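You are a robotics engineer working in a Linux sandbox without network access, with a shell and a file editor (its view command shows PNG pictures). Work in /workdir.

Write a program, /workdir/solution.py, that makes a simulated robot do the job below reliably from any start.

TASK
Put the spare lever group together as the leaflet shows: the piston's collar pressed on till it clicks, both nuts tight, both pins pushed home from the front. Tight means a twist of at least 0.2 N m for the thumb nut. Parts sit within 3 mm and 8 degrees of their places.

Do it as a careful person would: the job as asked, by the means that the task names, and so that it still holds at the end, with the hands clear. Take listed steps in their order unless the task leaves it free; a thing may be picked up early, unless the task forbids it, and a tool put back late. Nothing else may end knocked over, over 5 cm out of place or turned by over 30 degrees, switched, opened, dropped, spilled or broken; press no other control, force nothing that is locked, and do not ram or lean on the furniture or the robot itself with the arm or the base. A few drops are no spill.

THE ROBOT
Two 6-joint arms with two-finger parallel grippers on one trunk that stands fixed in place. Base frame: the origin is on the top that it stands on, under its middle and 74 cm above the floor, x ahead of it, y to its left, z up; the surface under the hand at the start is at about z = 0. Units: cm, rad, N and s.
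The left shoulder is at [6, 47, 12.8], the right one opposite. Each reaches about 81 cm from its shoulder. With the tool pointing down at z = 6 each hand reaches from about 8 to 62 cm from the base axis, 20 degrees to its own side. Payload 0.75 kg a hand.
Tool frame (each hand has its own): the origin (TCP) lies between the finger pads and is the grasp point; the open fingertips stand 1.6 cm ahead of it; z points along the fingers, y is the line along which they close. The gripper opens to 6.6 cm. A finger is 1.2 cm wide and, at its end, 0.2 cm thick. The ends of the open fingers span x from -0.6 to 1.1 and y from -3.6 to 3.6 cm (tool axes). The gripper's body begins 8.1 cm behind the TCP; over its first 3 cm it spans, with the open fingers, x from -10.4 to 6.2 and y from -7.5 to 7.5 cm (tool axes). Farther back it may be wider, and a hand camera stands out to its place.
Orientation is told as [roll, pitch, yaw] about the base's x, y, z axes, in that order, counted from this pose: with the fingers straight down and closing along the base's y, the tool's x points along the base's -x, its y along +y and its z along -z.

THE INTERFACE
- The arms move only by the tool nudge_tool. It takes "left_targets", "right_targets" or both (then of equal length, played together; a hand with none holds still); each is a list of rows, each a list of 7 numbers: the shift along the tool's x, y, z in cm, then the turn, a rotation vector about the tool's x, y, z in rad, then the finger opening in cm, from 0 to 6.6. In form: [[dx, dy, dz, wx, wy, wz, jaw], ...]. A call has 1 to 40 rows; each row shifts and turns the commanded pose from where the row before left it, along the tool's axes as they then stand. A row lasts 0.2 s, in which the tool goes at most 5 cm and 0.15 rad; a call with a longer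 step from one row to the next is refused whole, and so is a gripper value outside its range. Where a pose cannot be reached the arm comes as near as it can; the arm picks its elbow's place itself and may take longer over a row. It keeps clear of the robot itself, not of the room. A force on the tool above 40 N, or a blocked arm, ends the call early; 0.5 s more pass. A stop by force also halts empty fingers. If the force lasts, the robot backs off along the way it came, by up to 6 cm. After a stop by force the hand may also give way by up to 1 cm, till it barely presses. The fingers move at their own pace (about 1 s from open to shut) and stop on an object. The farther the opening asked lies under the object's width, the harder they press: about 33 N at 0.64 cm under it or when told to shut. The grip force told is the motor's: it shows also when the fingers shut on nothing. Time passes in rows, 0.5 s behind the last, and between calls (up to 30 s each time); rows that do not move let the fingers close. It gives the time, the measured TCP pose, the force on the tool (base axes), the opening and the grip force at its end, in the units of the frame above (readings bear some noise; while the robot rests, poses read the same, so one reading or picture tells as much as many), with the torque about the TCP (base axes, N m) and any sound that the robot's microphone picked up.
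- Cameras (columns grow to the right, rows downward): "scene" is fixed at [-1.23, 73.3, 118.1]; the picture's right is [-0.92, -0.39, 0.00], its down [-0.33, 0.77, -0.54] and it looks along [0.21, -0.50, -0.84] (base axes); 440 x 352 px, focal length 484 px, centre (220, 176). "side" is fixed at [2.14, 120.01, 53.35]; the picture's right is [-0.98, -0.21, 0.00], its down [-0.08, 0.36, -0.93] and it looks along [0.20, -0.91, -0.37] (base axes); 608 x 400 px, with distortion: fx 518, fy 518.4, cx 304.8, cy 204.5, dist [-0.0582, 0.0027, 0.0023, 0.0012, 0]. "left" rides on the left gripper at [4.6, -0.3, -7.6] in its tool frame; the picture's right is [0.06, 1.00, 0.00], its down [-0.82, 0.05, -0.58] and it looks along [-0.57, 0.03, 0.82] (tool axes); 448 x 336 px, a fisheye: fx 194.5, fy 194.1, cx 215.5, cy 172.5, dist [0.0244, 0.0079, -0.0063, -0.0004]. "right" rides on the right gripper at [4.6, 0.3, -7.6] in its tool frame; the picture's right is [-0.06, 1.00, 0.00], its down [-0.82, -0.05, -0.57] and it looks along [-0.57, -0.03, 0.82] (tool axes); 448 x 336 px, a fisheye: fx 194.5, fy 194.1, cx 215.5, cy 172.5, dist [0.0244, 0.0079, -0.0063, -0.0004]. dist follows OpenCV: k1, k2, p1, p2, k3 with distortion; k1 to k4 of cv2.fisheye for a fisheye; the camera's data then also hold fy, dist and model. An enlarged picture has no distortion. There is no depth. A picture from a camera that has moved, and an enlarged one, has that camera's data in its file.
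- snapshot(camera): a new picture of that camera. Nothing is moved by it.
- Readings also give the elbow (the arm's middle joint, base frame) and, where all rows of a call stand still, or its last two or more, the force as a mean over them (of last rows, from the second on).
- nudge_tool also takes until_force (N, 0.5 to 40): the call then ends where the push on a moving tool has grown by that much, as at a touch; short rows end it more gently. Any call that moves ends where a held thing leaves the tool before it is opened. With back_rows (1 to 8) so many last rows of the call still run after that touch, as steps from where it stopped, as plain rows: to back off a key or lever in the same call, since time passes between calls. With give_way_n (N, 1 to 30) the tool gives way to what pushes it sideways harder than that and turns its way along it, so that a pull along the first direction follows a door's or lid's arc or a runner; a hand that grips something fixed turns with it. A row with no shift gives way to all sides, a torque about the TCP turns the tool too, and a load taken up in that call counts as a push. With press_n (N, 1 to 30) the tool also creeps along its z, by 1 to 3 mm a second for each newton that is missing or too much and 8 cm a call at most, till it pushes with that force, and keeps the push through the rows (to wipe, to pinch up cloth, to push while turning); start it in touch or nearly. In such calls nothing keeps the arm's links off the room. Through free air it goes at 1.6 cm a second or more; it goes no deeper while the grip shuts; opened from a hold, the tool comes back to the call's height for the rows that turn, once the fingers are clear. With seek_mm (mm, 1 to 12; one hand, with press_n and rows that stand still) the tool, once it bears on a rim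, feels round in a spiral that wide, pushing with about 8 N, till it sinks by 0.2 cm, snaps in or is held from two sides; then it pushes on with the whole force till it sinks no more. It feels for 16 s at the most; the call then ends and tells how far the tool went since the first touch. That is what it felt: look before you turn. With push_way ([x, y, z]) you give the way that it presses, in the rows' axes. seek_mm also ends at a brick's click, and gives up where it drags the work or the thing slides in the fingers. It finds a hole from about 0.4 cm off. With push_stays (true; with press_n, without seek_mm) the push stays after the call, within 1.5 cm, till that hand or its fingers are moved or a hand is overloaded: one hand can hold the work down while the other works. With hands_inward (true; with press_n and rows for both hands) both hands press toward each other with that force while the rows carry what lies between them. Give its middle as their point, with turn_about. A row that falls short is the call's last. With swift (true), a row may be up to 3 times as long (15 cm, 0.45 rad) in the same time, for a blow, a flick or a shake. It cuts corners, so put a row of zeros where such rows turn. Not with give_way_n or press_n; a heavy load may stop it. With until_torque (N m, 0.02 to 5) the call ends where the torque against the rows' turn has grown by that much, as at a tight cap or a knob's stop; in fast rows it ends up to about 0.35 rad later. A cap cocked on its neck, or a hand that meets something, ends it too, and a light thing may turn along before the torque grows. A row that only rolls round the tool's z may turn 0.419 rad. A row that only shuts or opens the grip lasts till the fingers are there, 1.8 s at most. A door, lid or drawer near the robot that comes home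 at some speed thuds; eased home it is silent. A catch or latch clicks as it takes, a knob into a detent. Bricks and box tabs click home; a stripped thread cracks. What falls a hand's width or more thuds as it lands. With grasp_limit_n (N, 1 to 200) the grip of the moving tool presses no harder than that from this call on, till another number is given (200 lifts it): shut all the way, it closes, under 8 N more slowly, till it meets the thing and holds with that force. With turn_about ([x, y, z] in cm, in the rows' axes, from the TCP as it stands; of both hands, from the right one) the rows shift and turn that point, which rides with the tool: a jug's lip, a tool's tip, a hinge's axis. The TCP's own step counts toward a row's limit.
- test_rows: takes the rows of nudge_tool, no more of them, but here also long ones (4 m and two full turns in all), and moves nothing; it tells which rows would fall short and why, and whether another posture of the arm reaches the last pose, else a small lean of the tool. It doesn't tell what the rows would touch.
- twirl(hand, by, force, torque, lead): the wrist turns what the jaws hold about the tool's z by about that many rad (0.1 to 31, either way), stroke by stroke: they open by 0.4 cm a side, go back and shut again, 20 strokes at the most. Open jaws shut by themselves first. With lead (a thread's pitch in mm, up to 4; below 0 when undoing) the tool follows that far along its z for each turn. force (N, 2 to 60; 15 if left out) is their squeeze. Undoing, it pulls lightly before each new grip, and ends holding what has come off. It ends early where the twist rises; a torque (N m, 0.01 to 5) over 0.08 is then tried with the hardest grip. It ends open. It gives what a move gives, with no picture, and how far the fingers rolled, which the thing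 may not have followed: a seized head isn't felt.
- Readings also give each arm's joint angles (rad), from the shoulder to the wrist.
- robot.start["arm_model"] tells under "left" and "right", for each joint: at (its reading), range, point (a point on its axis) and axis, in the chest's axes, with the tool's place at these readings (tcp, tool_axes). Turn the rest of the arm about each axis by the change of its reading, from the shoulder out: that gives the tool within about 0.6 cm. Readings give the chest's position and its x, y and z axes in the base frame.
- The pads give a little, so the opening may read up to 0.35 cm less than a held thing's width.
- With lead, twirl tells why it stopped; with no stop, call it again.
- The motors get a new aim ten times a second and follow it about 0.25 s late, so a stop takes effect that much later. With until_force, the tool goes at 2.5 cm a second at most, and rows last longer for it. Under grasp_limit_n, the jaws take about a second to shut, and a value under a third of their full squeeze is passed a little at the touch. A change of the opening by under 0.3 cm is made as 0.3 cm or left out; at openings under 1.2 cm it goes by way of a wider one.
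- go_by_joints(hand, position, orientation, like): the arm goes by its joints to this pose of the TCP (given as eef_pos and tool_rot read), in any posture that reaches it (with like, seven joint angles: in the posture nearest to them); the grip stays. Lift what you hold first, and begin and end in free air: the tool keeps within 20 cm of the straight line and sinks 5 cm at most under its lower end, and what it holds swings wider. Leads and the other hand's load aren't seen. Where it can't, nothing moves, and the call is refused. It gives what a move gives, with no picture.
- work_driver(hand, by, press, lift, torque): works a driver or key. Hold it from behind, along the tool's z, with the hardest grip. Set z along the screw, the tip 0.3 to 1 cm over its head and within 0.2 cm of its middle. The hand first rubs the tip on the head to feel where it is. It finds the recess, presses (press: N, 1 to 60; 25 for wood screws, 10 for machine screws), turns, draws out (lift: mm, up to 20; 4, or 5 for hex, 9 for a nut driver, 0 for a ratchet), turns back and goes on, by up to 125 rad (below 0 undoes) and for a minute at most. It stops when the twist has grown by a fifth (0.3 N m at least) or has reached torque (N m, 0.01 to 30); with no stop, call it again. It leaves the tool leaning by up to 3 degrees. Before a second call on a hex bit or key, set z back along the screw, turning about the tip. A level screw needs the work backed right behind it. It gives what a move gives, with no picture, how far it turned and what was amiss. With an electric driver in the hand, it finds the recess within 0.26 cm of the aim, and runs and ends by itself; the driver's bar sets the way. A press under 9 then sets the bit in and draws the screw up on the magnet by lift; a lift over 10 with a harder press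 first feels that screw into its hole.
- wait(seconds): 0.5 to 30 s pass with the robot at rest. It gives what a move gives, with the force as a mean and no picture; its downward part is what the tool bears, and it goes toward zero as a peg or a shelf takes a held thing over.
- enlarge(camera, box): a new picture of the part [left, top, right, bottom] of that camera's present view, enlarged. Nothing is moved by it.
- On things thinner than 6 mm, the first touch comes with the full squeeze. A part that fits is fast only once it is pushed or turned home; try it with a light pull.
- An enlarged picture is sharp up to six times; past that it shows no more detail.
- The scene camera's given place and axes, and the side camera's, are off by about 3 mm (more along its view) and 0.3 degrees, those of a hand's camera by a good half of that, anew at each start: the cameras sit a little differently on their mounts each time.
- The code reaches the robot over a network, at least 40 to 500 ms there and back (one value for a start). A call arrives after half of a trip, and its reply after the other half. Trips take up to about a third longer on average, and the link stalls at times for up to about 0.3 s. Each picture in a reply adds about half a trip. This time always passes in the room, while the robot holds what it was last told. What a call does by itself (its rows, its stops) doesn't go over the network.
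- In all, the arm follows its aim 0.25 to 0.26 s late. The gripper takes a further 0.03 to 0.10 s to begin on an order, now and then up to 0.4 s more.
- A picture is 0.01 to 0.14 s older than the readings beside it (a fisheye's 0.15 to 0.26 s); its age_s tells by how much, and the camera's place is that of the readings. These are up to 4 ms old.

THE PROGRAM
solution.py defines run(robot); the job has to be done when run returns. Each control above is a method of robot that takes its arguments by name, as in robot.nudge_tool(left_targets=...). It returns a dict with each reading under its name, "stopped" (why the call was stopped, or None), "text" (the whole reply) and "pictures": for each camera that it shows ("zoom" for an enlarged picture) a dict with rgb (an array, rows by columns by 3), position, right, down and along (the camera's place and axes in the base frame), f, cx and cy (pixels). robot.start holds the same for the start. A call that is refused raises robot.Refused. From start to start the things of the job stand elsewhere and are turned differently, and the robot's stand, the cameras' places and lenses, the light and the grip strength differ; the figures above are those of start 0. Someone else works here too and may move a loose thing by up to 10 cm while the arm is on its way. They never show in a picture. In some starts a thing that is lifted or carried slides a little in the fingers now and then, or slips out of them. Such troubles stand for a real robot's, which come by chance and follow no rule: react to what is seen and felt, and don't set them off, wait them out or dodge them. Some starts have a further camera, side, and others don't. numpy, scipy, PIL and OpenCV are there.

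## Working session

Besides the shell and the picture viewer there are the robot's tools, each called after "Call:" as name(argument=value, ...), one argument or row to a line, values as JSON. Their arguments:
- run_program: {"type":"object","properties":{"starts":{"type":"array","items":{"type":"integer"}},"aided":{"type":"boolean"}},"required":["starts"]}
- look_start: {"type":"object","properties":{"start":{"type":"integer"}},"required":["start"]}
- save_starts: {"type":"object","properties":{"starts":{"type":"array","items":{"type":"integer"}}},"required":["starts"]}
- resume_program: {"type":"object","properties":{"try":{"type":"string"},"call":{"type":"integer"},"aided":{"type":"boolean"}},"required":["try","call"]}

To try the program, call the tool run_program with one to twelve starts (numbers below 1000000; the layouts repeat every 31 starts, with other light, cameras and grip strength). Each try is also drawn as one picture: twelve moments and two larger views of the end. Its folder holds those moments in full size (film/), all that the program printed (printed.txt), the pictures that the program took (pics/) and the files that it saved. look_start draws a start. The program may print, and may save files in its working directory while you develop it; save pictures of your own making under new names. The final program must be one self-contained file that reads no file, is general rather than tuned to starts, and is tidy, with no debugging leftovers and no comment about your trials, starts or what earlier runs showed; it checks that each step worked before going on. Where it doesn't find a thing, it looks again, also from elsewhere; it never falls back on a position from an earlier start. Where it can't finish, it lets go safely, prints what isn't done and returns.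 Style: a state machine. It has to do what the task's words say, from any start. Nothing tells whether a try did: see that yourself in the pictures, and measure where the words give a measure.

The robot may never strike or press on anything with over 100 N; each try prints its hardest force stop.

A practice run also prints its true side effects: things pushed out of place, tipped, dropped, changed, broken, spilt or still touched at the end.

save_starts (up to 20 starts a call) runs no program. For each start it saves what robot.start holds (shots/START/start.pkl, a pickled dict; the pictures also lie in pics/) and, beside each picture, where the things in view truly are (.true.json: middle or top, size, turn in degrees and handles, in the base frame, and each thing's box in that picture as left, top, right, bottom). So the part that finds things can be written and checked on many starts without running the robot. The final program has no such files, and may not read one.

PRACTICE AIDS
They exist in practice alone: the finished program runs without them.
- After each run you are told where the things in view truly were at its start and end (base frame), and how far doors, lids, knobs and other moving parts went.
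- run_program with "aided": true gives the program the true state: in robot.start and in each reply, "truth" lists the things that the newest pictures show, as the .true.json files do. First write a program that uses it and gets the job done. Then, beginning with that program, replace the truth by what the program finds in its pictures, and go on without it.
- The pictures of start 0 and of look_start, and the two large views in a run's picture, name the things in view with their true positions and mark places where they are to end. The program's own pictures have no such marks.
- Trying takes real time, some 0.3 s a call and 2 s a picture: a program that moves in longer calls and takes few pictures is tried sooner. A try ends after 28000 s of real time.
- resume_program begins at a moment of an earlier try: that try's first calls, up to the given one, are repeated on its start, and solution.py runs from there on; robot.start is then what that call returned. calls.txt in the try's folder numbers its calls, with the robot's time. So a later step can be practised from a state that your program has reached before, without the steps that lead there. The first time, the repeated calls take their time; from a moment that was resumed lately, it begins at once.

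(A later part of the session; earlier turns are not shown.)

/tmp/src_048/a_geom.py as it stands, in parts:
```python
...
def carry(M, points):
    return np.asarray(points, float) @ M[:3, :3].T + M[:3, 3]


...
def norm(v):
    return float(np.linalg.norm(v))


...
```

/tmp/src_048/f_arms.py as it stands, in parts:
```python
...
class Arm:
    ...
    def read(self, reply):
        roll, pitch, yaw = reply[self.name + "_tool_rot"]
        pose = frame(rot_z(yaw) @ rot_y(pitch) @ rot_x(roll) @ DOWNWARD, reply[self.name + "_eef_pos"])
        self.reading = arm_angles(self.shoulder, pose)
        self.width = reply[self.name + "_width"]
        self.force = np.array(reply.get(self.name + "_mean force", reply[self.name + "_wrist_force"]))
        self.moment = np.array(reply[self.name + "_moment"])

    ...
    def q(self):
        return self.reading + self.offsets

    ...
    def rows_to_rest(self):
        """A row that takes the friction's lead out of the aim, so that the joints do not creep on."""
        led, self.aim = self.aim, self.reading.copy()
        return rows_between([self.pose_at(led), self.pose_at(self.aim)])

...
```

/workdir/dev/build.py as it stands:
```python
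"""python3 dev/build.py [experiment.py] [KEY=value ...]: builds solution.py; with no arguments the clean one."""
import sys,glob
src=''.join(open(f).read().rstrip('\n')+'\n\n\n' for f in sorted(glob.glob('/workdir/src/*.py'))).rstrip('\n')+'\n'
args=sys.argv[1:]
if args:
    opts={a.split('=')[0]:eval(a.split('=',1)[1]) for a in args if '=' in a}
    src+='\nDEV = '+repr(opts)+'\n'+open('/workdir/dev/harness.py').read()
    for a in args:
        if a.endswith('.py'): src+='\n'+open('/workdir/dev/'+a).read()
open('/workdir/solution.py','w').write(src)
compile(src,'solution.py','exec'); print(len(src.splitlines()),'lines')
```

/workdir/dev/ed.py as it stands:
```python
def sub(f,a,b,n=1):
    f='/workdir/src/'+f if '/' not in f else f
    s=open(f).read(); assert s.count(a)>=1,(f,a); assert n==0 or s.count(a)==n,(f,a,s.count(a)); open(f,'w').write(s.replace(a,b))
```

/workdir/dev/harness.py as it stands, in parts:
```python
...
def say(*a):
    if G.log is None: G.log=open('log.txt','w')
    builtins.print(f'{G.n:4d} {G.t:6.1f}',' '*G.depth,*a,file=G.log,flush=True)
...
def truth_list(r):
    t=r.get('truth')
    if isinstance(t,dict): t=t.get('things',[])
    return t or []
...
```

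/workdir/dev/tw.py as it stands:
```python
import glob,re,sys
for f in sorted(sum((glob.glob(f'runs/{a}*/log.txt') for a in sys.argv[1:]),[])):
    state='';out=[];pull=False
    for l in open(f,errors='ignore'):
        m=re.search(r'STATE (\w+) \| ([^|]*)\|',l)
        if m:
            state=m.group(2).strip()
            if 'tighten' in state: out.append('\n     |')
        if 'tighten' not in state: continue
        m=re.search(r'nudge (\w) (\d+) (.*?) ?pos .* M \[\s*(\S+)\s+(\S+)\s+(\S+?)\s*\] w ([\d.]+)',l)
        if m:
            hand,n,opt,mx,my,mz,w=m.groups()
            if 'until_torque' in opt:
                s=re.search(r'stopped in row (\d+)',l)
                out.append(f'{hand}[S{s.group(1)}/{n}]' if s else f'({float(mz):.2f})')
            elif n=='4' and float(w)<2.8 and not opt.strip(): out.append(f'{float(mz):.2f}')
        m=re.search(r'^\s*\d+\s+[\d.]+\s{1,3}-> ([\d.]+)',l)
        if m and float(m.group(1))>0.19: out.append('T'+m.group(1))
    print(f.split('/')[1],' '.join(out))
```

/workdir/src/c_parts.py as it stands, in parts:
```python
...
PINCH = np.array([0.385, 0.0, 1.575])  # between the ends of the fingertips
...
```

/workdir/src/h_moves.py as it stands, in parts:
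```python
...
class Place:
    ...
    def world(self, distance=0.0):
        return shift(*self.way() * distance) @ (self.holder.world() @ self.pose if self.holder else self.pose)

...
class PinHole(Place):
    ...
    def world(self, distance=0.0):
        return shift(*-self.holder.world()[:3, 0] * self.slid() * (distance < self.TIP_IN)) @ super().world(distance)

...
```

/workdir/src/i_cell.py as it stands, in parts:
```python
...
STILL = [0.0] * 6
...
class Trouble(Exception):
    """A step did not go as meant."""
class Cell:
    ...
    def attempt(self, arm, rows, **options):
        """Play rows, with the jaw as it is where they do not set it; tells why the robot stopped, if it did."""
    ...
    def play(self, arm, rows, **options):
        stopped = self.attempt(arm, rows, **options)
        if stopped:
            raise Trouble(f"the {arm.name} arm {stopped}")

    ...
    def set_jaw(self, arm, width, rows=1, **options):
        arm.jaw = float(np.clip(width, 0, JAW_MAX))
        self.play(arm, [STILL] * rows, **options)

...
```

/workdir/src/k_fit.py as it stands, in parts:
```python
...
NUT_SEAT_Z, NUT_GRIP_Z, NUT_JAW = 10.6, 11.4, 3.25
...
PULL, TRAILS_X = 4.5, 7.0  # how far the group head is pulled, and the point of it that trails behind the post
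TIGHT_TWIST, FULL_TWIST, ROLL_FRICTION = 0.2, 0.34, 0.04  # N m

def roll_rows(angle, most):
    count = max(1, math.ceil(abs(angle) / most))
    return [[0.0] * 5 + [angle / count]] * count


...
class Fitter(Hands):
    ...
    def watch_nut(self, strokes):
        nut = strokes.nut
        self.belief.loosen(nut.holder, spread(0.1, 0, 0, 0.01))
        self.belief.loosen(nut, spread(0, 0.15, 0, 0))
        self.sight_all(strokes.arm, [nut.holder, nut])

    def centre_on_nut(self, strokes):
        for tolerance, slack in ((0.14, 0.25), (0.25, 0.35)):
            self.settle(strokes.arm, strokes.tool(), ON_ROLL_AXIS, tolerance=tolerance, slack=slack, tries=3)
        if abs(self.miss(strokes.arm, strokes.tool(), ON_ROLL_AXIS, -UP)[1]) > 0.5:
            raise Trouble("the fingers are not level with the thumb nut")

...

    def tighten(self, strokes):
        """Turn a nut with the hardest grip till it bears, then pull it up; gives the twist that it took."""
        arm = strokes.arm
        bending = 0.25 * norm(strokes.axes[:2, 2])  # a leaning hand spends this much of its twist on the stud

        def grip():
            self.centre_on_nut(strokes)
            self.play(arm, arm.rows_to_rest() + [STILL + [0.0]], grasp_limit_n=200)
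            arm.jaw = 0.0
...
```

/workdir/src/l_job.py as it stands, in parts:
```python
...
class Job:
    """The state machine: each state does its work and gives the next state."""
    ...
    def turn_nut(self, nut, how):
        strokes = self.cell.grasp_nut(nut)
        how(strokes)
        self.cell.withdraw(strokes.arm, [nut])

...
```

```bash
cd /workdir && grep -a -E "EXP|STATE|-> 0.[2-9]" runs/061_start154/log.txt | cut -c1-150; python3 dev/tw.py 061 | cut -c1-200
```

```text
 592    0.0  STATE fasten | tighten a thumb nut | real 378 cpu 1
 601 1014.3  EXP before roll -3 twist -0.04 w 3.27 nut (-29.0, [19.6, 27.8, 11.5]) head (166.0, [14.6, 24.3])
 633 1085.9   -> 0.35
 635 1085.9  EXP after roll -2 twist -0.06 w 3.23 nut (-117.0, [19.6, 27.8, 11.4]) head (166.0, [14.6, 24.3])
 638 1087.7  EXP grip roll -2 twist -0.04 w 2.48 nut (-117.0, [19.6, 27.8, 11.4]) head (166.0, [14.6, 24.3])
 641 1089.8  EXP 0.0 roll 2 twist 0.26 w 2.48 nut (-117.0, [19.6, 27.8, 11.4]) head (166.0, [14.6, 24.3])
 644 1091.8  EXP 0.1 roll 8 twist 0.17 w 2.48 nut (-118.0, [19.6, 27.8, 11.4]) head (166.0, [14.6, 24.3])
 647 1093.8  EXP 0.2 roll 14 twist 0.10 w 2.44 nut (-118.0, [19.6, 27.8, 11.4]) head (166.0, [14.6, 24.3])
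 650 1095.8  EXP 0.3 roll 19 twist 0.35 w 2.44 nut (-118.0, [19.6, 27.8, 11.4]) head (166.0, [14.6, 24.3])
 653 1097.8  EXP 0.4 roll 24 twist 0.50 w 2.44 nut (-122.0, [19.6, 27.8, 11.4]) head (166.0, [14.6, 24.3])
 656 1099.9  EXP 0.5 roll 29 twist 0.52 w 2.44 nut (-125.0, [19.6, 27.8, 11.4]) head (166.0, [14.6, 24.3])
 659 1101.9  EXP 0.6 roll 35 twist 0.55 w 2.48 nut (-128.0, [19.6, 27.8, 11.4]) head (166.0, [14.6, 24.3])
 662 1103.9  EXP 0.7 roll 42 twist 0.47 w 2.48 nut (-129.0, [19.6, 27.8, 11.4]) head (166.0, [14.6, 24.3])
 665 1105.9  EXP 0.8 roll 48 twist 0.25 w 2.48 nut (-129.0, [19.6, 27.8, 11.4]) head (166.0, [14.6, 24.3])
 668 1108.0  EXP 0.9 roll 53 twist 0.36 w 2.41 nut (-130.0, [19.6, 27.8, 11.4]) head (166.0, [14.6, 24.3])
 672 1112.2  EXP released roll -2 twist -0.03 w 3.23 nut (-130.0, [19.6, 27.8, 11.4]) head (166.0, [14.6, 24.3])
 675 1114.0  EXP grip roll -2 twist -0.02 w 2.44 nut (-130.0, [19.6, 27.8, 11.4]) head (166.0, [14.6, 24.3])
 678 1116.1  EXP 1.0 roll 2 twist 0.37 w 2.44 nut (-130.0, [19.6, 27.8, 11.4]) head (166.0, [14.6, 24.3])
 681 1118.1  EXP 1.1 roll 7 twist 0.51 w 2.48 nut (-131.0, [19.6, 27.8, 11.4]) head (166.0, [14.6, 24.3])
 684 1120.1  EXP 1.2 roll 13 twist 0.43 w 2.48 nut (-132.0, [19.6, 27.8, 11.4]) head (166.0, [14.6, 24.3])
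 687 1122.1  EXP 1.3 roll 20 twist 0.23 w 2.48 nut (-132.0, [19.6, 27.8, 11.4]) head (166.0, [14.6, 24.3])
 690 1124.1  EXP 1.4 roll 25 twist 0.34 w 2.41 nut (-132.0, [19.6, 27.8, 11.4]) head (166.0, [14.6, 24.3])
 693 1126.1  EXP 1.5 roll 31 twist 0.20 w 2.44 nut (-132.0, [19.6, 27.8, 11.4]) head (166.0, [14.6, 24.3])
 696 1128.1  EXP 1.6 roll 36 twist 0.32 w 2.44 nut (-133.0, [19.6, 27.8, 11.4]) head (166.0, [14.6, 24.3])
 699 1130.2  EXP 1.7 roll 42 twist 0.41 w 2.44 nut (-133.0, [19.6, 27.8, 11.4]) head (166.0, [14.6, 24.3])
 702 1132.2  EXP 1.8 roll 49 twist 0.15 w 2.48 nut (-133.0, [19.6, 27.8, 11.4]) head (166.0, [14.6, 24.3])
 705 1134.2  EXP 1.9 roll 54 twist 0.26 w 2.41 nut (-134.0, [19.6, 27.8, 11.4]) head (166.0, [14.6, 24.3])
 709 1138.1  EXP released roll -2 twist 0.00 w 3.20 nut (-134.0, [19.6, 27.8, 11.4]) head (166.0, [14.6, 24.3])
 712 1139.9  EXP grip roll -2 twist -0.02 w 2.44 nut (-134.0, [19.6, 27.8, 11.4]) head (166.0, [14.6, 24.3])
 715 1141.9  EXP 2.0 roll 2 twist 0.25 w 2.44 nut (-134.0, [19.6, 27.8, 11.4]) head (166.0, [14.6, 24.3])
 718 1143.9  EXP 2.1 roll 7 twist 0.50 w 2.44 nut (-134.0, [19.6, 27.8, 11.4]) head (166.0, [14.6, 24.3])
 721 1145.9  EXP 2.2 roll 13 twist 0.56 w 2.48 nut (-135.0, [19.6, 27.8, 11.4]) head (166.0, [14.6, 24.3])
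 724 1147.9  EXP 2.3 roll 19 twist 0.47 w 2.48 nut (-135.0, [19.6, 27.8, 11.4]) head (166.0, [14.6, 24.3])
 727 1149.9  EXP 2.4 roll 26 twist 0.29 w 2.44 nut (-136.0, [19.6, 27.8, 11.4]) head (166.0, [14.6, 24.3])
 730 1152.0  EXP 2.5 roll 31 twist 0.15 w 2.44 nut (-136.0, [19.6, 27.8, 11.4]) head (166.0, [14.6, 24.3])
 733 1154.0  EXP 2.6 roll 37 twist 0.14 w 2.44 nut (-136.0, [19.6, 27.8, 11.4]) head (166.0, [14.6, 24.3])
 736 1156.2  EXP 2.7 roll 42 twist 0.41 w 2.44 nut (-136.0, [19.6, 27.8, 11.4]) head (166.0, [14.6, 24.3])
 739 1158.3  EXP 2.8 roll 48 twist 0.41 w 2.48 nut (-137.0, [19.6, 27.8, 11.4]) head (166.0, [14.6, 24.3])
 742 1160.2  EXP 2.9 roll 55 twist 0.22 w 2.44 nut (-137.0, [19.6, 27.8, 11.4]) head (166.0, [14.6, 24.3])
 746 1163.9  EXP released roll -1 twist -0.05 w 3.23 nut (-137.0, [19.6, 27.8, 11.4]) head (166.0, [14.6, 24.3])
 747 1166.6  STATE fasten | tighten a thumb nut | real 552 cpu 3
 758 1179.1  EXP before roll -17 twist -0.01 w 3.23 nut (41.0, [17.4, 18.8, 11.6]) head (166.0, [14.6, 24.3])
 805 1279.0   -> 0.24
 807 1279.0  EXP after roll -17 twist -0.03 w 3.23 nut (-70.0, [17.4, 18.8, 11.4]) head (166.0, [14.6, 24.3])
 810 1280.8  EXP grip roll -17 twist 0.02 w 2.44 nut (-70.0, [17.4, 18.8, 11.4]) head (166.0, [14.6, 24.3])
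 813 1282.9  EXP 0.0 roll -12 twist 0.23 w 2.44 nut (-71.0, [17.4, 18.8, 11.4]) head (166.0, [14.6, 24.3])
 816 1284.9  EXP 0.1 roll -7 twist 0.27 w 2.44 nut (-76.0, [17.4, 18.8, 11.4]) head (166.0, [14.6, 24.3])
 819 1287.0  EXP 0.2 roll -1 twist 0.18 w 2.44 nut (-82.0, [17.4, 18.8, 11.4]) head (166.0, [14.6, 24.3])
 822 1289.2  EXP 0.3 roll 5 twist 0.27 w 2.44 nut (-88.0, [17.4, 18.8, 11.4]) head (166.0, [14.6, 24.3])
 825 1291.2  EXP 0.4 roll 11 twist 0.23 w 2.44 nut (-93.0, [17.4, 18.8, 11.4]) head (166.0, [14.6, 24.3])
 828 1293.3  EXP 0.5 roll 16 twist 0.17 w 2.44 nut (-98.0, [17.4, 18.8, 11.4]) head (166.0, [14.6, 24.3])
 831 1295.3  EXP 0.6 roll 22 twist 0.15 w 2.44 nut (-104.0, [17.4, 18.8, 11.4]) head (166.0, [14.6, 24.3])
 834 1297.3  EXP 0.7 roll 28 twist 0.27 w 2.44 nut (-109.0, [17.4, 18.8, 11.4]) head (166.0, [14.6, 24.3])
 837 1299.4  EXP 0.8 roll 33 twist 0.38 w 2.44 nut (-114.0, [17.4, 18.8, 11.4]) head (166.0, [14.6, 24.3])
 840 1301.4  EXP 0.9 roll 39 twist 0.45 w 2.44 nut (-119.0, [17.4, 18.8, 11.4]) head (166.0, [14.6, 24.3])
 844 1305.3  EXP released roll -16 twist 0.01 w 3.23 nut (-119.0, [17.4, 18.8, 11.4]) head (166.0, [14.6, 24.3])
 848 1308.2  EXP grip roll -17 twist -0.04 w 2.48 nut (-119.0, [17.4, 18.8, 11.4]) head (166.0, [14.6, 24.3])
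 851 1310.3  EXP 1.0 roll -12 twist 0.39 w 2.48 nut (-122.0, [17.4, 18.8, 11.4]) head (166.0, [14.6, 24.3])
 854 1312.2  EXP 1.1 roll -7 twist 0.35 w 2.48 nut (-122.0, [17.4, 18.8, 11.4]) head (166.0, [14.6, 24.3])
 857 1314.2  EXP 1.2 roll -0 twist 0.25 w 2.48 nut (-123.0, [17.4, 18.8, 11.4]) head (166.0, [14.6, 24.3])
 860 1316.2  EXP 1.3 roll 5 twist 0.17 w 2.44 nut (-123.0, [17.4, 18.8, 11.4]) head (166.0, [14.6, 24.3])
 863 1318.2  EXP 1.4 roll 10 twist 0.38 w 2.44 nut (-123.0, [17.4, 18.8, 11.4]) head (166.0, [14.6, 24.3])
 866 1320.2  EXP 1.5 roll 16 twist 0.46 w 2.44 nut (-127.0, [17.4, 18.8, 11.4]) head (166.0, [14.6, 24.3])
 869 1322.2  EXP 1.6 roll 21 twist 0.43 w 2.44 nut (-132.0, [17.4, 18.8, 11.4]) head (166.0, [14.6, 24.3])
 872 1324.2  EXP 1.7 roll 27 twist 0.50 w 2.44 nut (-137.0, [17.4, 18.8, 11.4]) head (166.0, [14.6, 24.3])
 875 1326.2  EXP 1.8 roll 33 twist 0.49 w 2.44 nut (-142.0, [17.4, 18.8, 11.4]) head (166.0, [14.6, 24.3])
 878 1328.3  EXP 1.9 roll 39 twist 0.52 w 2.44 nut (-146.0, [17.4, 18.8, 11.4]) head (166.0, [14.6, 24.3])
 882 1332.2  EXP released roll -16 twist -0.01 w 3.23 nut (-146.0, [17.4, 18.8, 11.4]) head (166.0, [14.6, 24.3])
 885 1334.0  EXP grip roll -16 twist -0.02 w 2.48 nut (-146.0, [17.4, 18.8, 11.4]) head (166.0, [14.6, 24.3])
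 888 1336.0  EXP 2.0 roll -12 twist 0.27 w 2.48 nut (-147.0, [17.4, 18.8, 11.4]) head (166.0, [14.6, 24.3])
 891 1338.0  EXP 2.1 roll -5 twist 0.08 w 2.48 nut (-149.0, [17.4, 18.8, 11.4]) head (166.0, [14.6, 24.3])
 894 1340.0  EXP 2.2 roll -0 twist 0.12 w 2.44 nut (-149.0, [17.4, 18.8, 11.4]) head (166.0, [14.6, 24.3])
 897 1342.1  EXP 2.3 roll 5 twist 0.28 w 2.44 nut (-149.0, [17.4, 18.8, 11.4]) head (166.0, [14.6, 24.3])
 900 1344.1  EXP 2.4 roll 10 twist 0.44 w 2.44 nut (-149.0, [17.4, 18.8, 11.4]) head (166.0, [14.6, 24.3])
 903 1346.3  EXP 2.5 roll 16 twist 0.40 w 2.48 nut (-150.0, [17.4, 18.8, 11.4]) head (166.0, [14.6, 24.3])
 906 1348.3  EXP 2.6 roll 23 twist 0.14 w 2.44 nut (-150.0, [17.4, 18.8, 11.4]) head (166.0, [14.6, 24.3])
 909 1350.3  EXP 2.7 roll 28 twist 0.31 w 2.41 nut (-150.0, [17.4, 18.8, 11.4]) head (166.0, [14.6, 24.3])
 912 1352.4  EXP 2.8 roll 33 twist 0.38 w 2.38 nut (-150.0, [17.4, 18.8, 11.4]) head (166.0, [14.6, 24.3])
 915 1354.4  EXP 2.9 roll 40 twist 0.05 w 2.28 nut (-150.0, [17.4, 18.8, 11.4]) head (166.0, [14.6, 24.3])
 919 1358.3  EXP released roll -15 twist -0.01 w 3.27 nut (-150.0, [17.4, 18.8, 11.4]) head (166.0, [14.6, 24.3])
061_start154 
     | (0.02) (0.00) (0.07) (0.10) l[S8/30] 0.18 0.23 0.37 0.41 T0.35 0.26 0.17 0.10 0.35 0.50 0.52 0.55 0.47 0.25 0.36 0.37 0.51 0.43 0.23 0.34 0.20 0.32 0.41 0.15 0.26 0.25 0.50 0.56 0.47 0.29 0.15 
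     | (0.06) (0.11) (0.14) (0.21) l[S3/30] 0.20 0.20 0.19 0.23 0.16 0.21 l[S3/30] 0.09 0.21 0.26 0.28 0.27 0.26 T0.24 0.23 0.27 0.18 0.27 0.23 0.17 0.15 0.27 0.38 0.45 0.39 0.35 0.25 0.17 0.38 0.46 0
```

```bash
cd /workdir && python3 - <<'E'
exec(open('dev/ed.py').read())
s=open('src/k_fit.py').read()
i=s.index('    def tighten(self, strokes):')
s=s[:i]+'''    def grip_hard(self, strokes):
        """Shut the fingers on a nut with all their force; gives the wrist's roll."""
        arm = strokes.arm
        self.centre_on_nut(strokes)
        self.play(arm, arm.rows_to_rest() + [STILL + [0.0]], grasp_limit_n=200)
        arm.jaw = 0.0
        return arm.q[5]

    def roll_back(self, arm, roll):
        self.set_jaw(arm, NUT_JAW, rows=3)
        arm.aim[5] = arm.reading[5]
        self.play(arm, arm.rows_to_rest() + roll_rows(roll - arm.q[5], 0.3) + [STILL])
        arm.aim[5] = arm.reading[5]

    def pull_up(self, strokes):
        """Turn a nut that bears on in short steps, till the twist is full; gives the most twist that it took."""
        arm = strokes.arm
        lost = ROLL_FRICTION + 0.25 * norm(strokes.axes[:2, 2])  # a leaning hand spends some of its twist on the stud
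        roll, twists = self.grip_hard(strokes), [0.0]
        while len(twists) < 9 and sum(twists[-2:]) / 2 < FULL_TWIST:
            self.play(arm, roll_rows(0.1, 0.05) + [STILL] * 2)
            twists.append(-float(arm.moment @ arm.world()[:3, 2]) - lost)
        self.roll_back(arm, roll)
        return max(np.convolve(twists, (0.5, 0.5), "valid"))

    def tighten(self, strokes):
        """Turn a nut with the hardest grip till it bears, then pull it up, to the full twist if the fingers hold that."""
        arm, twists = strokes.arm, []
        for _ in range(int(20 / strokes.span) + PULL_UPS):
            roll = self.grip_hard(strokes)
            bears = self.attempt(arm, roll_rows(strokes.span, 0.06), until_torque=0.18) and arm.width > 2.0
            self.roll_back(arm, roll)
            if bears:
                twists.append(self.pull_up(strokes))
                if twists[-1] >= FULL_TWIST or len(twists) >= PULL_UPS and max(twists) > TIGHT_TWIST:
                    return max(twists)
            self.watch_nut(strokes)
        raise Trouble("the thumb nut does not come tight")
'''
s=s.replace("TIGHT_TWIST, FULL_TWIST, ROLL_FRICTION = 0.2, 0.34, 0.04  # N m","TIGHT_TWIST, FULL_TWIST, ROLL_FRICTION = 0.24, 0.35, 0.04  # N m\nPULL_UPS = 5")
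open('src/k_fit.py','w').write(s)
E
cat > dev/x11.py <<'E'
def tr(self,arm,tag):
    r=self.robot.snapshot(camera=arm.name); T=truth_list(r)
    p=carry(arm.world(),PINCH)
    n=min((t for t in T if t['name']=='thumb nut'),key=lambda t:norm(p-t['centre']),default=None)
    h=next((t for t in T if t['name']=='spare group head'),None)
    return f"{-float(arm.moment @ arm.world()[:3, 2]):.2f}@{n and n['yaw']:.0f}"+(f"/h{h['yaw']:.0f}" if tag==0 else '')
def probe(self,strokes):
    arm=strokes.arm
    for k in range(2):
        roll=self.grip_hard(strokes); out=[tr(self,arm,0)]
        for i in range(6):
            self.play(arm, roll_rows(0.1, 0.05) + [STILL] * 2); out.append(tr(self,arm,1))
        self.roll_back(arm,roll)
        say('EXP',*out)
_fin=Job.finish
def finish_(self):
    for s in self.steps:
        if s.text=='tighten a thumb nut': self.turn_nut(s.thing,partial(probe,self.cell))
_choose=Job.choose
def choose(self):
    if sum(s.done for s in self.steps)>=14:
        finish_(self); return None
    return _choose(self)
Job.choose=choose
E
python3 dev/build.py x7.py x11.py tries=5 from_="'/workdir/runs/060_start154/ck_12.pkl'"
```

```text
3000 lines
```

Call:
resume_program(
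  try="060_start154",
  call=592,
  aided=true,
)

```text
start 154: the program ran to its end; ended at 1301 s after 185 calls; force stops 0; side effects: none; picture: runs/062_start154/film.png
truly, at the start (base frame, cm): spare group head middle [14.6, 24.3, 7.9], turned 166.0 degrees; cylinder liner middle [36.7, 29.6, 3.2], turned 112.0 degrees; piston middle [45.2, 30.8, 6.4], turned -100.0 degrees; piston seal middle [22.2, 39.5, 0.4], turned -91.0 degrees; piston seal middle [10.8, 1.2, 0.4], turned -136.0 degrees; spacer ring middle [33.1, 13.0, 0.4], turned 45.0 degrees; cylinder cover middle [28.0, -16.3, 2.3], turned -84.0 degrees; hand lever middle [40.2, -21.6, 3.9], turned -84.0 degrees; cross pin middle [32.0, -25.4, 3.4], turned -84.0 degrees; cross pin middle [32.5, -30.4, 3.4], turned -84.0 degrees; piston collar middle [41.0, 12.9, 0.8], turned -118.0 degrees; thumb nut middle [22.1, -26.0, 1.6], turned -84.0 degrees; thumb nut middle [22.7, -32.0, 1.6], turned -84.0 degrees; parts board middle [31.2, -22.5, 2.4], turned -84.0 degrees; mill crank middle [36.6, 49.2, 16.3], turned -90.0 degrees; lever group leaflet middle [59.3, 3.6, 13.3], turned -90.0 degrees
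truly, at the end (base frame, cm): spare group head middle [14.6, 24.3, 7.9], turned 166.0 degrees; cylinder liner middle [18.4, 23.2, 6.4], turned 98.0 degrees; piston middle [18.4, 23.3, 9.4], turned -14.0 degrees; cylinder cover middle [18.4, 23.3, 10.1], turned 166.0 degrees; hand lever middle [40.2, -21.6, 3.9], turned -84.0 degrees; cross pin middle [32.0, -25.4, 3.4], turned -84.0 degrees; cross pin middle [32.5, -30.4, 3.4], turned -84.0 degrees; piston collar middle [18.4, 23.3, 7.1], turned -99.0 degrees; thumb nut middle [19.6, 27.8, 11.4], turned -117.0 degrees; thumb nut middle [17.4, 18.8, 11.4], turned -166.0 degrees; worn cone burr middle [22.6, 46.4, 2.0], turned -90.0 degrees; mill crank middle [36.6, 49.2, 16.3], turned -90.0 degrees; parts board middle [31.2, -22.5, 2.4], turned -84.0 degrees; crank nut middle [36.6, 53.4, 16.3], turned -90.0 degrees; mill hopper middle [36.6, 53.4, 11.5], turned -90.0 degrees; ring burr middle [36.6, 53.4, 8.0], turned -90.0 degrees
[777] Not done: turn the piston rod into line; put the lever on; put a pin in; put a pin in; push a pin home; p
calls 777 t 1300.6 real 265 cpu 7
```

```bash
cd /workdir && grep -a -E "EXP|STATE|-> 0.[2-9]" runs/062_start154/log.txt | cut -c1-150; python3 dev/tw.py 062 | cut -c1-260
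```

```text
 592    0.0  STATE fasten | tighten a thumb nut | real 0 cpu 1
 630 1087.3   -> 0.37
 631 1089.4  STATE fasten | tighten a thumb nut | real 81 cpu 3
 691 1208.2   -> 0.39
 716 1235.8  EXP -0.01@-116/h166 0.28@-116 0.14@-116 0.15@-116 0.45@-116 0.48@-116 0.47@-117
 734 1253.6  EXP -0.08@-117/h166 0.31@-117 0.20@-117 0.10@-117 0.39@-117 0.50@-117 0.45@-117
 759 1282.4  EXP -0.00@-159/h166 0.43@-159 0.41@-160 0.24@-161 0.31@-161 0.49@-161 0.50@-164
 776 1298.5  EXP -0.01@-164/h166 0.25@-164 0.42@-164 0.46@-165 0.37@-166 0.31@-166 0.42@-166
062_start154 
     | (0.05) (0.05) (0.09) (0.15) l[S9/30] 0.15 0.23 0.37 0.45 T0.37 
     | (0.07) (0.07) (0.09) (0.12) l[S23/30] 0.16 0.09 0.11 0.16 0.11 0.08 0.09 0.06 l[S3/30] 0.24 0.28 0.28 0.17 0.35 0.40 0.47 T0.39 0.28 0.14 0.15 0.45 0.48 0.47 0.31 0.20 0.10 0.39 0.50 0.45 0.43 0.41 0.24 0.31 0.49 0.50 0.25 0.42 0.46 0.37 0.31 0.42
```

```bash
cd /workdir && grep -a PRINT runs/060_*/log.txt | grep -av "put together" | sed 's/runs.060_//;s/log.txt//' | cut -c1-170; awk '$1>=388 && $1<=396' runs/060_start152/log.txt | cut -c1-260;  awk '$1>=400 && $1<=412' runs/060_start159/log.txt | cut -c1-220
```

```text
start152/: 394  672.5  PRINT Trouble while trying to start a thumb nut: the right arm fell short
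start154/: 202  297.5  PRINT Trouble while trying to put the spacer ring on: the spacer ring is not where it was
start155/: 287  460.4  PRINT Trouble while trying to put the collar on: the left arm stopped in row 6 (left hand): the held thing left the tool; the commanded pose is now
start155/: 368  602.1  PRINT Trouble while trying to put the cover on: the right arm stopped in row 5 (right hand): the held thing left the tool; the commanded pose is no
start156/: 278  392.1  PRINT Trouble while trying to put the collar on: the collar is not where it was
start158/: 710 1170.2  PRINT Trouble while trying to tighten a thumb nut: the fingers are not level with the thumb nut
start159/: 408  607.5  PRINT Trouble while trying to start a thumb nut: no free way for the right arm
start159/: 409  609.1  PRINT Trouble while trying to start a thumb nut: no free way for the right arm
start159/: 518  813.0  PRINT Trouble while trying to start a thumb nut: the thumb nut is not where it was
start160/:  93  106.5  PRINT Trouble while trying to put the liner in: the liner is not where it was
start160/: 503  792.9  PRINT Trouble while trying to start a thumb nut: the thumb nut is not where it was
start182/: 281  400.1  PRINT Trouble while trying to put the collar on: the left arm stopped in row 5 (left hand): the held thing left the tool; the commanded pose is now
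start182/: 370  548.4  PRINT Trouble while trying to put the cover on: the right arm stopped in row 5 (right hand): the held thing left the tool; the commanded pose is no
 388  665.6     . nudge r 8  pos [ 15.72 -35.25   9.26] F [-0.9  1.7  4.7] M [-0.13  0.17  0.07] w 4.01 0.0  
 388  665.6   sight(right,parts board)
 389  665.6      see parts board OK score 0.84 n 410 chi 0.9 off [ 0.05  0.07 -0.05] [-0.   0.1  0. ] sd 0.16 err [0.26 0.14 0.01] tilt 0.1/0 yaw -88.2/-89.0 cpu 0.1
 389  665.6   sight(right,thumb nut)
 390  665.6      see thumb nut OK score 0.72 n 71 chi 2.3 off [0.12 0.23 0.1 ] [ 0.3 -0.2 -0.1] sd 0.27 err [0.39 0.05 0.01] tilt 0.0/0 yaw 0.2/-89.0 cpu 0.1
 391  669.0   . nudge r 7  pos [ 16.01 -35.01   4.94] F [ 0.9 -0.3  5. ] M [-0.18  0.14  0.02] w 4.01 0.1  
 391  669.0     settled across 0.05 along 0.07 turn 0.3 band [0.7  1.06 1.21 1.04 1.11 0.67]
 391  669.0   sight(right,thumb nut)
 392  669.0      see thumb nut OK score 0.58 n 99 chi 0.8 off [-0.03  0.01 -0.01] [ 0.7 -0.3 -0.1] sd 0.11 err [0.4  0.02 0.02] tilt 0.1/0 yaw 0.2/-89.0 cpu 0.1
 392  669.0     settled across 0.05 along 0.07 turn 0.3 band [0.7  1.06 1.21 1.04 1.11 0.67]
 392  669.0   ease(right,_,0.90)
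 393  671.2    . nudge r 4  pos [ 16.01 -35.1    4.16] F [0.6 1.  5.4] M [-0.14  0.14  0.04] w 4.01 0.0  
 394  672.5    . nudge r 4  pos [ 15.97 -35.09   3.98] F [ 0.8 -0.7  5.5] M [-0.18  0.12  0.1 ] w 4.01 0.0  
 394  672.5  TRACE play < drive < step < ease < take < fetch
 394  672.5  CHECKPOINT t394 394
 394  672.5  PRINT Trouble while trying to start a thumb nut: the right arm fell short
 394  672.5  STATE recover | start a thumb nut | real 480 cpu 55
 394  672.5  check_load(left,_)
 394  672.5  retreat(left)
 394  672.5  check_load(right,_)
 394  672.5  retreat(right)
 395  674.1   . nudge r 3 {'grasp_limit_n': 200} pos [ 15.96 -35.1    3.95] F [-0.5 -0.4  5.2] M [-0.15  0.18  0.02] w 4.8 0.1  
 395  674.1   withdraw(right,_)
 396  676.2    . nudge r 6  pos [ 15.69 -35.26   7.18] F [ 0.3  0.6 -7.5] M [ 0.2  -0.12 -0.04] w 4.8 0.1  
 396  676.2  STATE fetch | start a thumb nut | real 481 cpu 55
 396  676.2  take(thumb nut,_)
 400  589.0     . nudge l 5  pos [31.27 11.33 12.28] F [ 0.7 -1.7 11.4] M [ 0.27 -0.04 -0.01] w 5.39 0.1  
 400  589.0     -> 0.14
 400  589.0    shove(left,_,0.25)
 401  590.6     . nudge l 5  pos [31.27 11.33 12.28] F [ 1.7 -2.  14.8] M [0.36 0.24 0.01] w 5.39 0.0  
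 401  590.6     -> -0.00
 401  590.6    shove(left,_,0.25)
 402  592.2     . nudge l 5  pos [31.3  11.31 12.28] F [-2.1  2.5 13.6] M [ 0.23  0.41 -0.06] w 5.46 2.1  
 402  592.2     -> -0.00
 402  592.2    shove(left,_,0.40)
 403  594.1     . nudge l 6  pos [31.31 11.3  12.28] F [ 0.   0.7 21.2] M [ 0.45  0.62 -0.08] w 5.46 2.1  
 403  594.1     -> -0.00
 403  594.1    shove(left,_,1.01)
 404  596.5     . nudge l 9  pos [31.27 11.32 12.29] F [-4.4  4.6  1.7] M [-0.18 -0.13  0.  ] w 5.42 0.0  
 404  596.5     -> 0.01
 404  596.5   withdraw(left,_)
 405  599.8    . nudge l 13  pos [31.35 11.29 21.18] F [-5.9  8.5 -5.1] M [-0.13 -0.13  0.03] w 5.39 0.2  
 405  599.8  CHECKPOINT 08 405
 405  599.8  STATE fetch | start a thumb nut | real 481 cpu 65
 405  599.8  take(thumb nut,_)
 406  601.4   . nudge r 1  pos [ 25.85 -47.5   30.4 ] F [-0.4 -0.9 -2.9] M [ 0.08 -0.23  0.07] w 3.99 0.1  
 406  601.4   approach(right,_)
 406  601.4    park(left)
 406  601.4     travel(left,_)
 407  606.5      . nudge l 22  pos [25.05 47.48 30.35] F [ 4.6 -0.2  5.4] M [ 0.09 -0.17 -0.01] w 5.39 0.0  
 408  607.5      . nudge l 2  pos [25.28 47.27 30.14] F [-1.8  1.1  3.3] M [-0.1   0.21 -0.01] w 5.39 0.0  
 408  607.5    travel(right,_,_)
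 408  607.5  TRACE travel < approach < take < fetch
 408  607.5  CHECKPOINT t408 408
 408  607.5  PRINT Trouble while trying to start a thumb nut: no free way for the right arm
 408  607.5  STATE recover | start a thumb nut | real 483 cpu 66
 408  607.5  check_load(left,_)
 408  607.5  retreat(left)
 408  607.5  check_load(right,_)
 408  607.5  retreat(right)
 408  607.5  STATE fetch | start a thumb nut | real 483 cpu 66
 408  607.5  take(thumb nut,_)
 409  609.1   . nudge r 1  pos [ 25.86 -47.49  30.44] F [-1.1  0.  -1.4] M [ 0.07 -0.11  0.05] w 3.99 0.0  
 409  609.1   approach(right,_)
 409  609.1    park(left)
 409  609.1    travel(right,_,_)
 409  609.1  TRACE travel < approach < take < fetch
 409  609.1  CHECKPOINT t409 409
 409  609.1  PRINT Trouble while trying to start a thumb nut: no free way for the right arm
 409  609.1  STATE recover | start a thumb nut | real 485 cpu 67
 409  609.1  check_load(left,_)
 409  609.1  retreat(left)
 409  609.1  check_load(right,_)
 409  609.1  retreat(right)
 409  609.1  STATE fetch | start a thumb nut | real 485 cpu 67
 409  609.1  take(thumb nut,_)
 410  610.9   . nudge r 1  pos [ 25.84 -47.51  30.43] F [-1.2  0.6 -1.8] M [ 0.06 -0.14  0.03] w 3.99 0.2  
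 410  610.9   approach(right,_)
 410  610.9    park(left)
 410  610.9    travel(right,_,_)
 411  614.4     . nudge r 14  pos [ 16.69 -29.3   18.78] F [ 0.7 -1.5  4.1] M [-0.23  0.16  0.01] w 3.99 0.2  
 411  614.4     check_table(right)
```

```bash
cd /workdir && cat src/j_hands.py
```

```text
# ---------------------------------------------------------------- taking, carrying and setting down

SOFT_GRIP_N = 4.0
LOAD_SAG = (0, 0.3, 0.25, 0, 0.15, 0)
LEADS = {PIN: (0, 0, 2.5), LEVER: (POST_X / 2, 0, -0.8)}  # the point of a part that goes in first
AIMS_ASIDE = 0.13 * np.array([(0, 0), (0, 0), (0, 1), (0, -1), (1, 0), (-1, 0)])  # of one try after the other at a gate


def slip(pose, slide, swing):
    """The covariance of a held part's pose if it slides between the fingers, and swings about the line between them."""
    lever = lever_to(pose[:3, 3], PINCH - 0.3 * UP)
    return lever @ np.diag([slide, slide / 6, slide, swing / 4, swing, swing / 4]) ** 2 @ lever.T


class Hands(Finder):
    """The cell with the skills that all parts need."""

    def rooms(self, thing):
        return {arm: self.room(arm, [thing], alone=True) for arm in self.arms}

    def reckon_with(self, kg):
        for arm in self.arms:
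            arm.payload = kg

    def look(self, arm, things, points=None, least=0.36):
        """Measure things in one picture from the hand; gives a fit or None for each."""
        if points is None:
            points = np.vstack([carry(t.world(), HEAD_TOP) if t.kind is HEAD else t.points() for t in things])
        picture = self.picture(arm.camera, points, 190 if things[0].kind is NUT else 90)
        return [self.measure(picture, arm.camera, thing, least) for thing in things]

    def sight(self, arm, thing):
        """Measure a thing that is about to be handled; if it is not near where it was, it is lost."""
        turn_shows = thing.kind.symmetry > 0 or not (thing.berth or stands_up(thing.world()))
        for across, least in ((0.1, 0.36), (1.0, 0.5)):
            self.belief.loosen(thing, spread(across, 0, 0, 0.1 * across * turn_shows))
            if self.look(arm, [thing], least=least)[0]:
                return
        if thing.berth and self.is_hidden(arm.camera, thing):
            raise Trouble(f"the {thing.kind.name} is hidden")
        thing.lose()
        raise Trouble(f"the {thing.kind.name} is not where it was")

    def sight_all(self, arm, things):
        for thing, fit in zip(things, self.look(arm, things)):
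            if fit is None:
                self.sight(arm, thing)

    def look_at_load(self, arm, guides=()):
        """See how the part lies in the fingers now; the first of the `guides` has to be seen too."""
        self.belief.loosen(arm.held, slip(arm.held.pose, 0.06, 0.015))
        fits = self.look(arm, [arm.held, *guides])
        if fits[0] is None and not self.find_load(arm):
            raise Trouble(f"the {arm.held.kind.name} is not seen in the hand")
        if guides and fits[1] is None and not self.is_hidden(arm.camera, guides[0]):
            self.sight(arm, guides[0])

    def find_load(self, arm):
        """Look for a held part that has slid or swung far in the fingers."""
        thing, camera = arm.held, arm.camera
        poses = [shift(*PINCH) @ frame(rot_y(a)) @ shift(*-PINCH) @ thing.pose for a in np.arange(-4, 5) * 0.17]
        picture = self.picture(camera, carry(arm.world(), np.vstack([carry(pose, thing.kind.points) for pose in poses])))
        axes, blockers = in_axes(camera.pose[:3, :3].T), self.blockers(camera, thing)
        fits = [locate(picture, thing.body(), inv(camera.pose) @ pose, axes @ slip(pose, 0.35, 0.07) @ axes.T, blockers, tries=2)
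                for pose in poses]
        best = max((fit for fit in fits if fit and fit.count >= 20), key=lambda fit: fit.score, default=None)
        if best is None or best.score < 0.42:
            return False
        pose = camera.pose @ best.pose
        thing.put(pose, slip(pose, 0.2, 0.05), arm)
        return self.look(arm, [thing])[0] is not None

    def approach(self, arm, goal):
        """Travel to a posture just above the parts, with the other arm out of the way."""
        self.park(self.other(arm))
        self.travel(arm, goal, self.check_table)

    def take(self, thing, move):
        """Come down on a part, looking at it till it is seen to lie still, grip it and lift it into free air."""
        arm, grip, kind, berth = move.arm, move.grip, thing.kind, thing.berth
        room = self.room(arm, [thing], alone=True)

        def tool():
            return thing.world() @ move.take.turn @ grip.pose

        def back():
            return way_off(kind, thing.world(), grip, berth)

        self.set_jaw(arm, wide_for(grip))
        self.approach(arm, (way_out(arm, tool(), back(), arm.jaw, room, rise=4.0) or move.take.way)[-1])
        if thing.holder:
            self.sight(arm, thing.holder)
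        self.sight(arm, thing)
        if kind is PISTON and not berth:
            self.sight_tongue(arm.camera, thing)
        for _ in range(5):
            self.settle(arm, shift(*back()) @ tool(), tolerance=0.3, slack=0.5, tries=2, speed=1.2)
            before = thing.middle()
            self.sight(arm, thing)
            if norm(thing.middle() - before) < 0.3:
                break
        self.settle(arm, shift(*back()) @ tool(), way=-unit(back()), tolerance=0.12, slack=0.4)
        arm.lane = unit(back())
        if self.ease(arm, tool(), 0.9) > 0.35:
            raise Trouble(f"the fingers met something beside the {kind.name}")
        self.settle(arm, tool(), tolerance=0.16, slack=0.17, tries=2)
        out = back()
        self.play(arm, arm.rows_to_rest())
        self.set_jaw(arm, 0.0, grasp_limit_n=SOFT_GRIP_N if kind is SEAL or kind is PIN and berth else 200)
        if not -0.6 < arm.width - grip.width < 0.3:
            raise Trouble(f"the grip on the {kind.name} is {arm.width:.2f} cm wide")
        pose, thing.taken_from = inv(arm.world()) @ thing.world() @ move.take.turn, thing.whereabouts()
        pose[1, 3] = inv(grip.pose)[1, 3]
        thing.put(pose, slip(pose, 0.1, 0.03) + spread(0.04, 0.04, 0.012, 0.015), arm)
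        arm.held, arm.grip_width = thing, max(arm.width, grip.width)
        arm.doubt_aim(LOAD_SAG)
        if kind is PIN and berth:
            self.draw_out(arm, berth, move.take.turn)
            out = arm.lane = UP
        way = way_out(arm, arm.world(), out, arm.width, room, self.load_of(arm))
        if way is None:
            raise Trouble(f"no way to lift the {kind.name}")
        self.drive(arm, way[1:], 0.8)
        self.look_at_load(arm)

    def draw_out(self, arm, berth, turn):
        """Pull the lightly held pin from its hole bit by bit; if it binds and its holder follows, put it back."""
        pin, way, start = arm.held, berth.way(), arm.world()
        for pull in (1.0, 2.0, 3.3):
            self.ease(arm, shift(*way * pull - UP * 0.02) @ start, 0.55)
            self.belief.loosen(pin, slip(pin.pose, 0.1, 0.05))
            self.doubt_place(berth, 0.5)
            picture = self.picture(arm.camera, np.vstack([pin.points(), carry(berth.world(), CUBE * 3.5)]))
            holder_seen = self.measure(picture, arm.camera, berth.holder, 0.45)
            self.measure(picture, arm.camera, pin)
            if not holder_seen or (pin.world() - berth.world())[:3, 3] @ way < pull - 0.65:
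                self.ease(arm, start, 0.55)
                self.doubt_place(berth, 0.5)
                self.let_go(arm, berth, turn)
                raise Trouble("the pin does not come out")
        self.play(arm, arm.rows_to_rest() + [STILL] * 3, grasp_limit_n=200)

    def bring(self, arm, place, guides=()):
        """Carry the held part to the start of its way in, and through each gate; gives the turn that it has there."""
        thing, kind = arm.held, arm.held.kind
        stand, drop = stand_with_load(arm, place, self.room(arm, alone=True), 30.0)
        if stand is None:
            raise Trouble(f"the {kind.name} cannot be brought to its place in this grip")

        def tool(distance, aside=(0, 0)):
            return shift(*turn_onto(UP, place.way()) @ (*aside, 0)) @ place.world(distance) @ stand.turn @ inv(thing.pose)

        def lead():
            return carry(thing.pose, LEADS.get(kind, (0, 0, 0)))

        def reaches(goal, step, within):
            return self.miss(arm, goal, lead(), -place.way())[1] < 0.15 or self.ease(arm, goal, step, lead()) < within

        def passes(gate, end, aside):
            self.look_at_load(arm, guides)
            self.settle(arm, tool(gate + 0.35, aside), lead(), -place.way())
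            for distance in place.bends():
                self.ease(arm, tool(distance, aside), 0.7, lead())
            if reaches(tool(max(gate - 0.65, end), aside), 1.2, 0.3) and reaches(tool(end, aside), 0.9, 0.5):
                return True
            self.ease(arm, tool(min(gate + 1.2, place.back)), 1.2, lead())
            self.belief.loosen(thing, slip(thing.pose, 0.1, 0.04))
            self.doubt_after_push(place)
            return False

        self.approach(arm, stand.way[-1])
        self.doubt_place(place)
        self.look_at_load(arm, guides)
        self.settle(arm, tool(place.back), lead(), -place.way(), tolerance=0.25, slack=0.3, tries=2, speed=1.0)
        arm.lane = place.way()
        for gate, end in zip(place.gates, [gate + 0.6 for gate in place.gates[1:]] + [drop]):
            if not any(passes(gate, end, aside) for aside in AIMS_ASIDE):
                raise Trouble(f"the {kind.name} does not go in")
        if not place.gates:
            reaches(tool(drop), 0.8, 0.5)
        return stand.turn

    def doubt_place(self, place, slid=0.1):
        """What a place stands on may have slid a little."""
        base = place.holder
        while base and base.holder:
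            base = base.holder
        if base:
            self.belief.loosen(base, spread(slid, 0, 0, 0.08 * slid))

    def doubt_after_push(self, place):
        self.doubt_place(place)
        if place.slides:
            self.belief.loosen(place.holder, np.diag([0.2 + 0.5 * abs(place.slid()), 0, 0, 0, 0, 0]) ** 2)

    def let_go(self, arm, place, turn):
        """Open the fingers a little, and draw the hand back into free air."""
        thing = arm.held
        self.play(arm, arm.rows_to_rest())
        self.set_jaw(arm, loose_for(arm.grip_width), rows=3, grasp_limit_n=200)
        arm.held = None
        self.reckon_with(0.0)
        arm.doubt_aim(LOAD_SAG)
        if place.holder:
            thing.put(place.pose @ turn, spread(0.05, 0.05, 0.005, 0.02), place.holder, place)
        else:
            thing.put(place.pose @ turn, spread(0.3, 0.02, 0.003, 0.05))
        self.withdraw(arm, [thing])

    def set_down(self, arm, anyhow=False):
        """Set the held part down on a free spot in its pose of rest, or `anyhow` as it hangs; tells whether it was."""
        thing, room = arm.held, self.room(arm, alone=True)
        with suppress(Trouble):
            self.look_at_load(arm)
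        hanging = frame(DOWNWARD) @ thing.pose
        hanging[:3, 3] -= carry(hanging, thing.kind.points).min(0)
        for rest, limit in itertools.product([rest_of(thing.kind)] + [hanging] * anyhow, (2.0, 30.0)):
            for spot in free_spots(thing.kind, rest, room, thing.middle()[:2])[::7]:
                stand, drop = stand_with_load(arm, spot, room, limit)
                if stand:
                    self.approach(arm, stand.way[-1])
                    self.ease(arm, spot.world(drop) @ stand.turn @ inv(thing.pose), 0.9)
                    self.let_go(arm, spot, stand.turn)
                    return True
        return False

    def withdraw(self, arm, near):
        """Back off the way the hand came till it is past the things that it is `near`, then go up into free air."""
        load, axis, room = self.load_of(arm), arm.lane, self.room(arm, near)
        ends = (carry(arm.world(), np.vstack([load, finger_points(arm.width)])) @ axis).min()
        past = max([0.5] + [(t.points() @ axis).max() - ends + 0.6 for t in near])
        past = past if axis[2] > 0.9 else min(past, 3.3)
        for distance in (past, 0.6 * past, 0.3 * past, 0.3):
            way = way_out(arm, arm.world(), axis * distance, arm.width, room, load, rise=2.0)
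            if way:
                arm.lane = UP
                return self.drive(arm, way[1:], 1.0)
        raise Trouble(f"no way out for the {arm.name} hand")

    def retreat(self, arm):
        """Get the hand into free air from wherever it was stopped."""
        free = clearance(arm, arm.q, arm.width, self.room(arm), self.load_of(arm)) > FREE_AIR - 0.5
        if free and lowest(arm, arm.q, NO_LOAD) > 8 and (arm.held or arm.jaw > 0):
            return
        if not arm.held and arm.jaw < JAW_MAX:
            self.set_jaw(arm, arm.width + 0.8, rows=3, grasp_limit_n=200)
        hand = carry(arm.world(), np.vstack([self.load_of(arm), finger_points(arm.width)]))
        near = [t for t in self.things if t.placed and t is not arm.held
                and Room(t.solids(), table=False).distance(hand).min() < 0.6]
        try:
            self.withdraw(arm, near)
        except Trouble:
            self.play(arm, [[*map(float, arm.world()[2, :3]), 0.0, 0.0, 0.0]] * 6)
            arm.forget_aim()
            arm.lane = UP

    def check_load(self, arm, place):
        """If the fingers have shut, the part has gone on into the `place` that it was entering, or else it is lost."""
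        thing = arm.held
        if not thing or self.attempt(arm, [STILL] * 3) or arm.width > arm.grip_width - (1.5 if thing.kind is SEAL else 0.5):
            return
        arm.held, M, rest = None, thing.world(), rest_of(thing.kind)
        below = flat(M[0, 3], M[1, 3], 0, yaw_of(M @ inv(rest))) @ rest
        thing.put(place.pose, spread(0.05, 0.05, 0.005, 0.02), place.holder, place if place.holder else None)
        if not place.has_entered(M):
            over_place, thing.may_have_fallen = norm((M - place.world())[:2, 3]) < 1.5, True
            thing.lose([thing.taken_from, (below, None, None)] + [thing.whereabouts()] * int(over_place))
```

```bash
cd /workdir && python3 dev/build.py x7.py tries=5
```

```text
2975 lines
```

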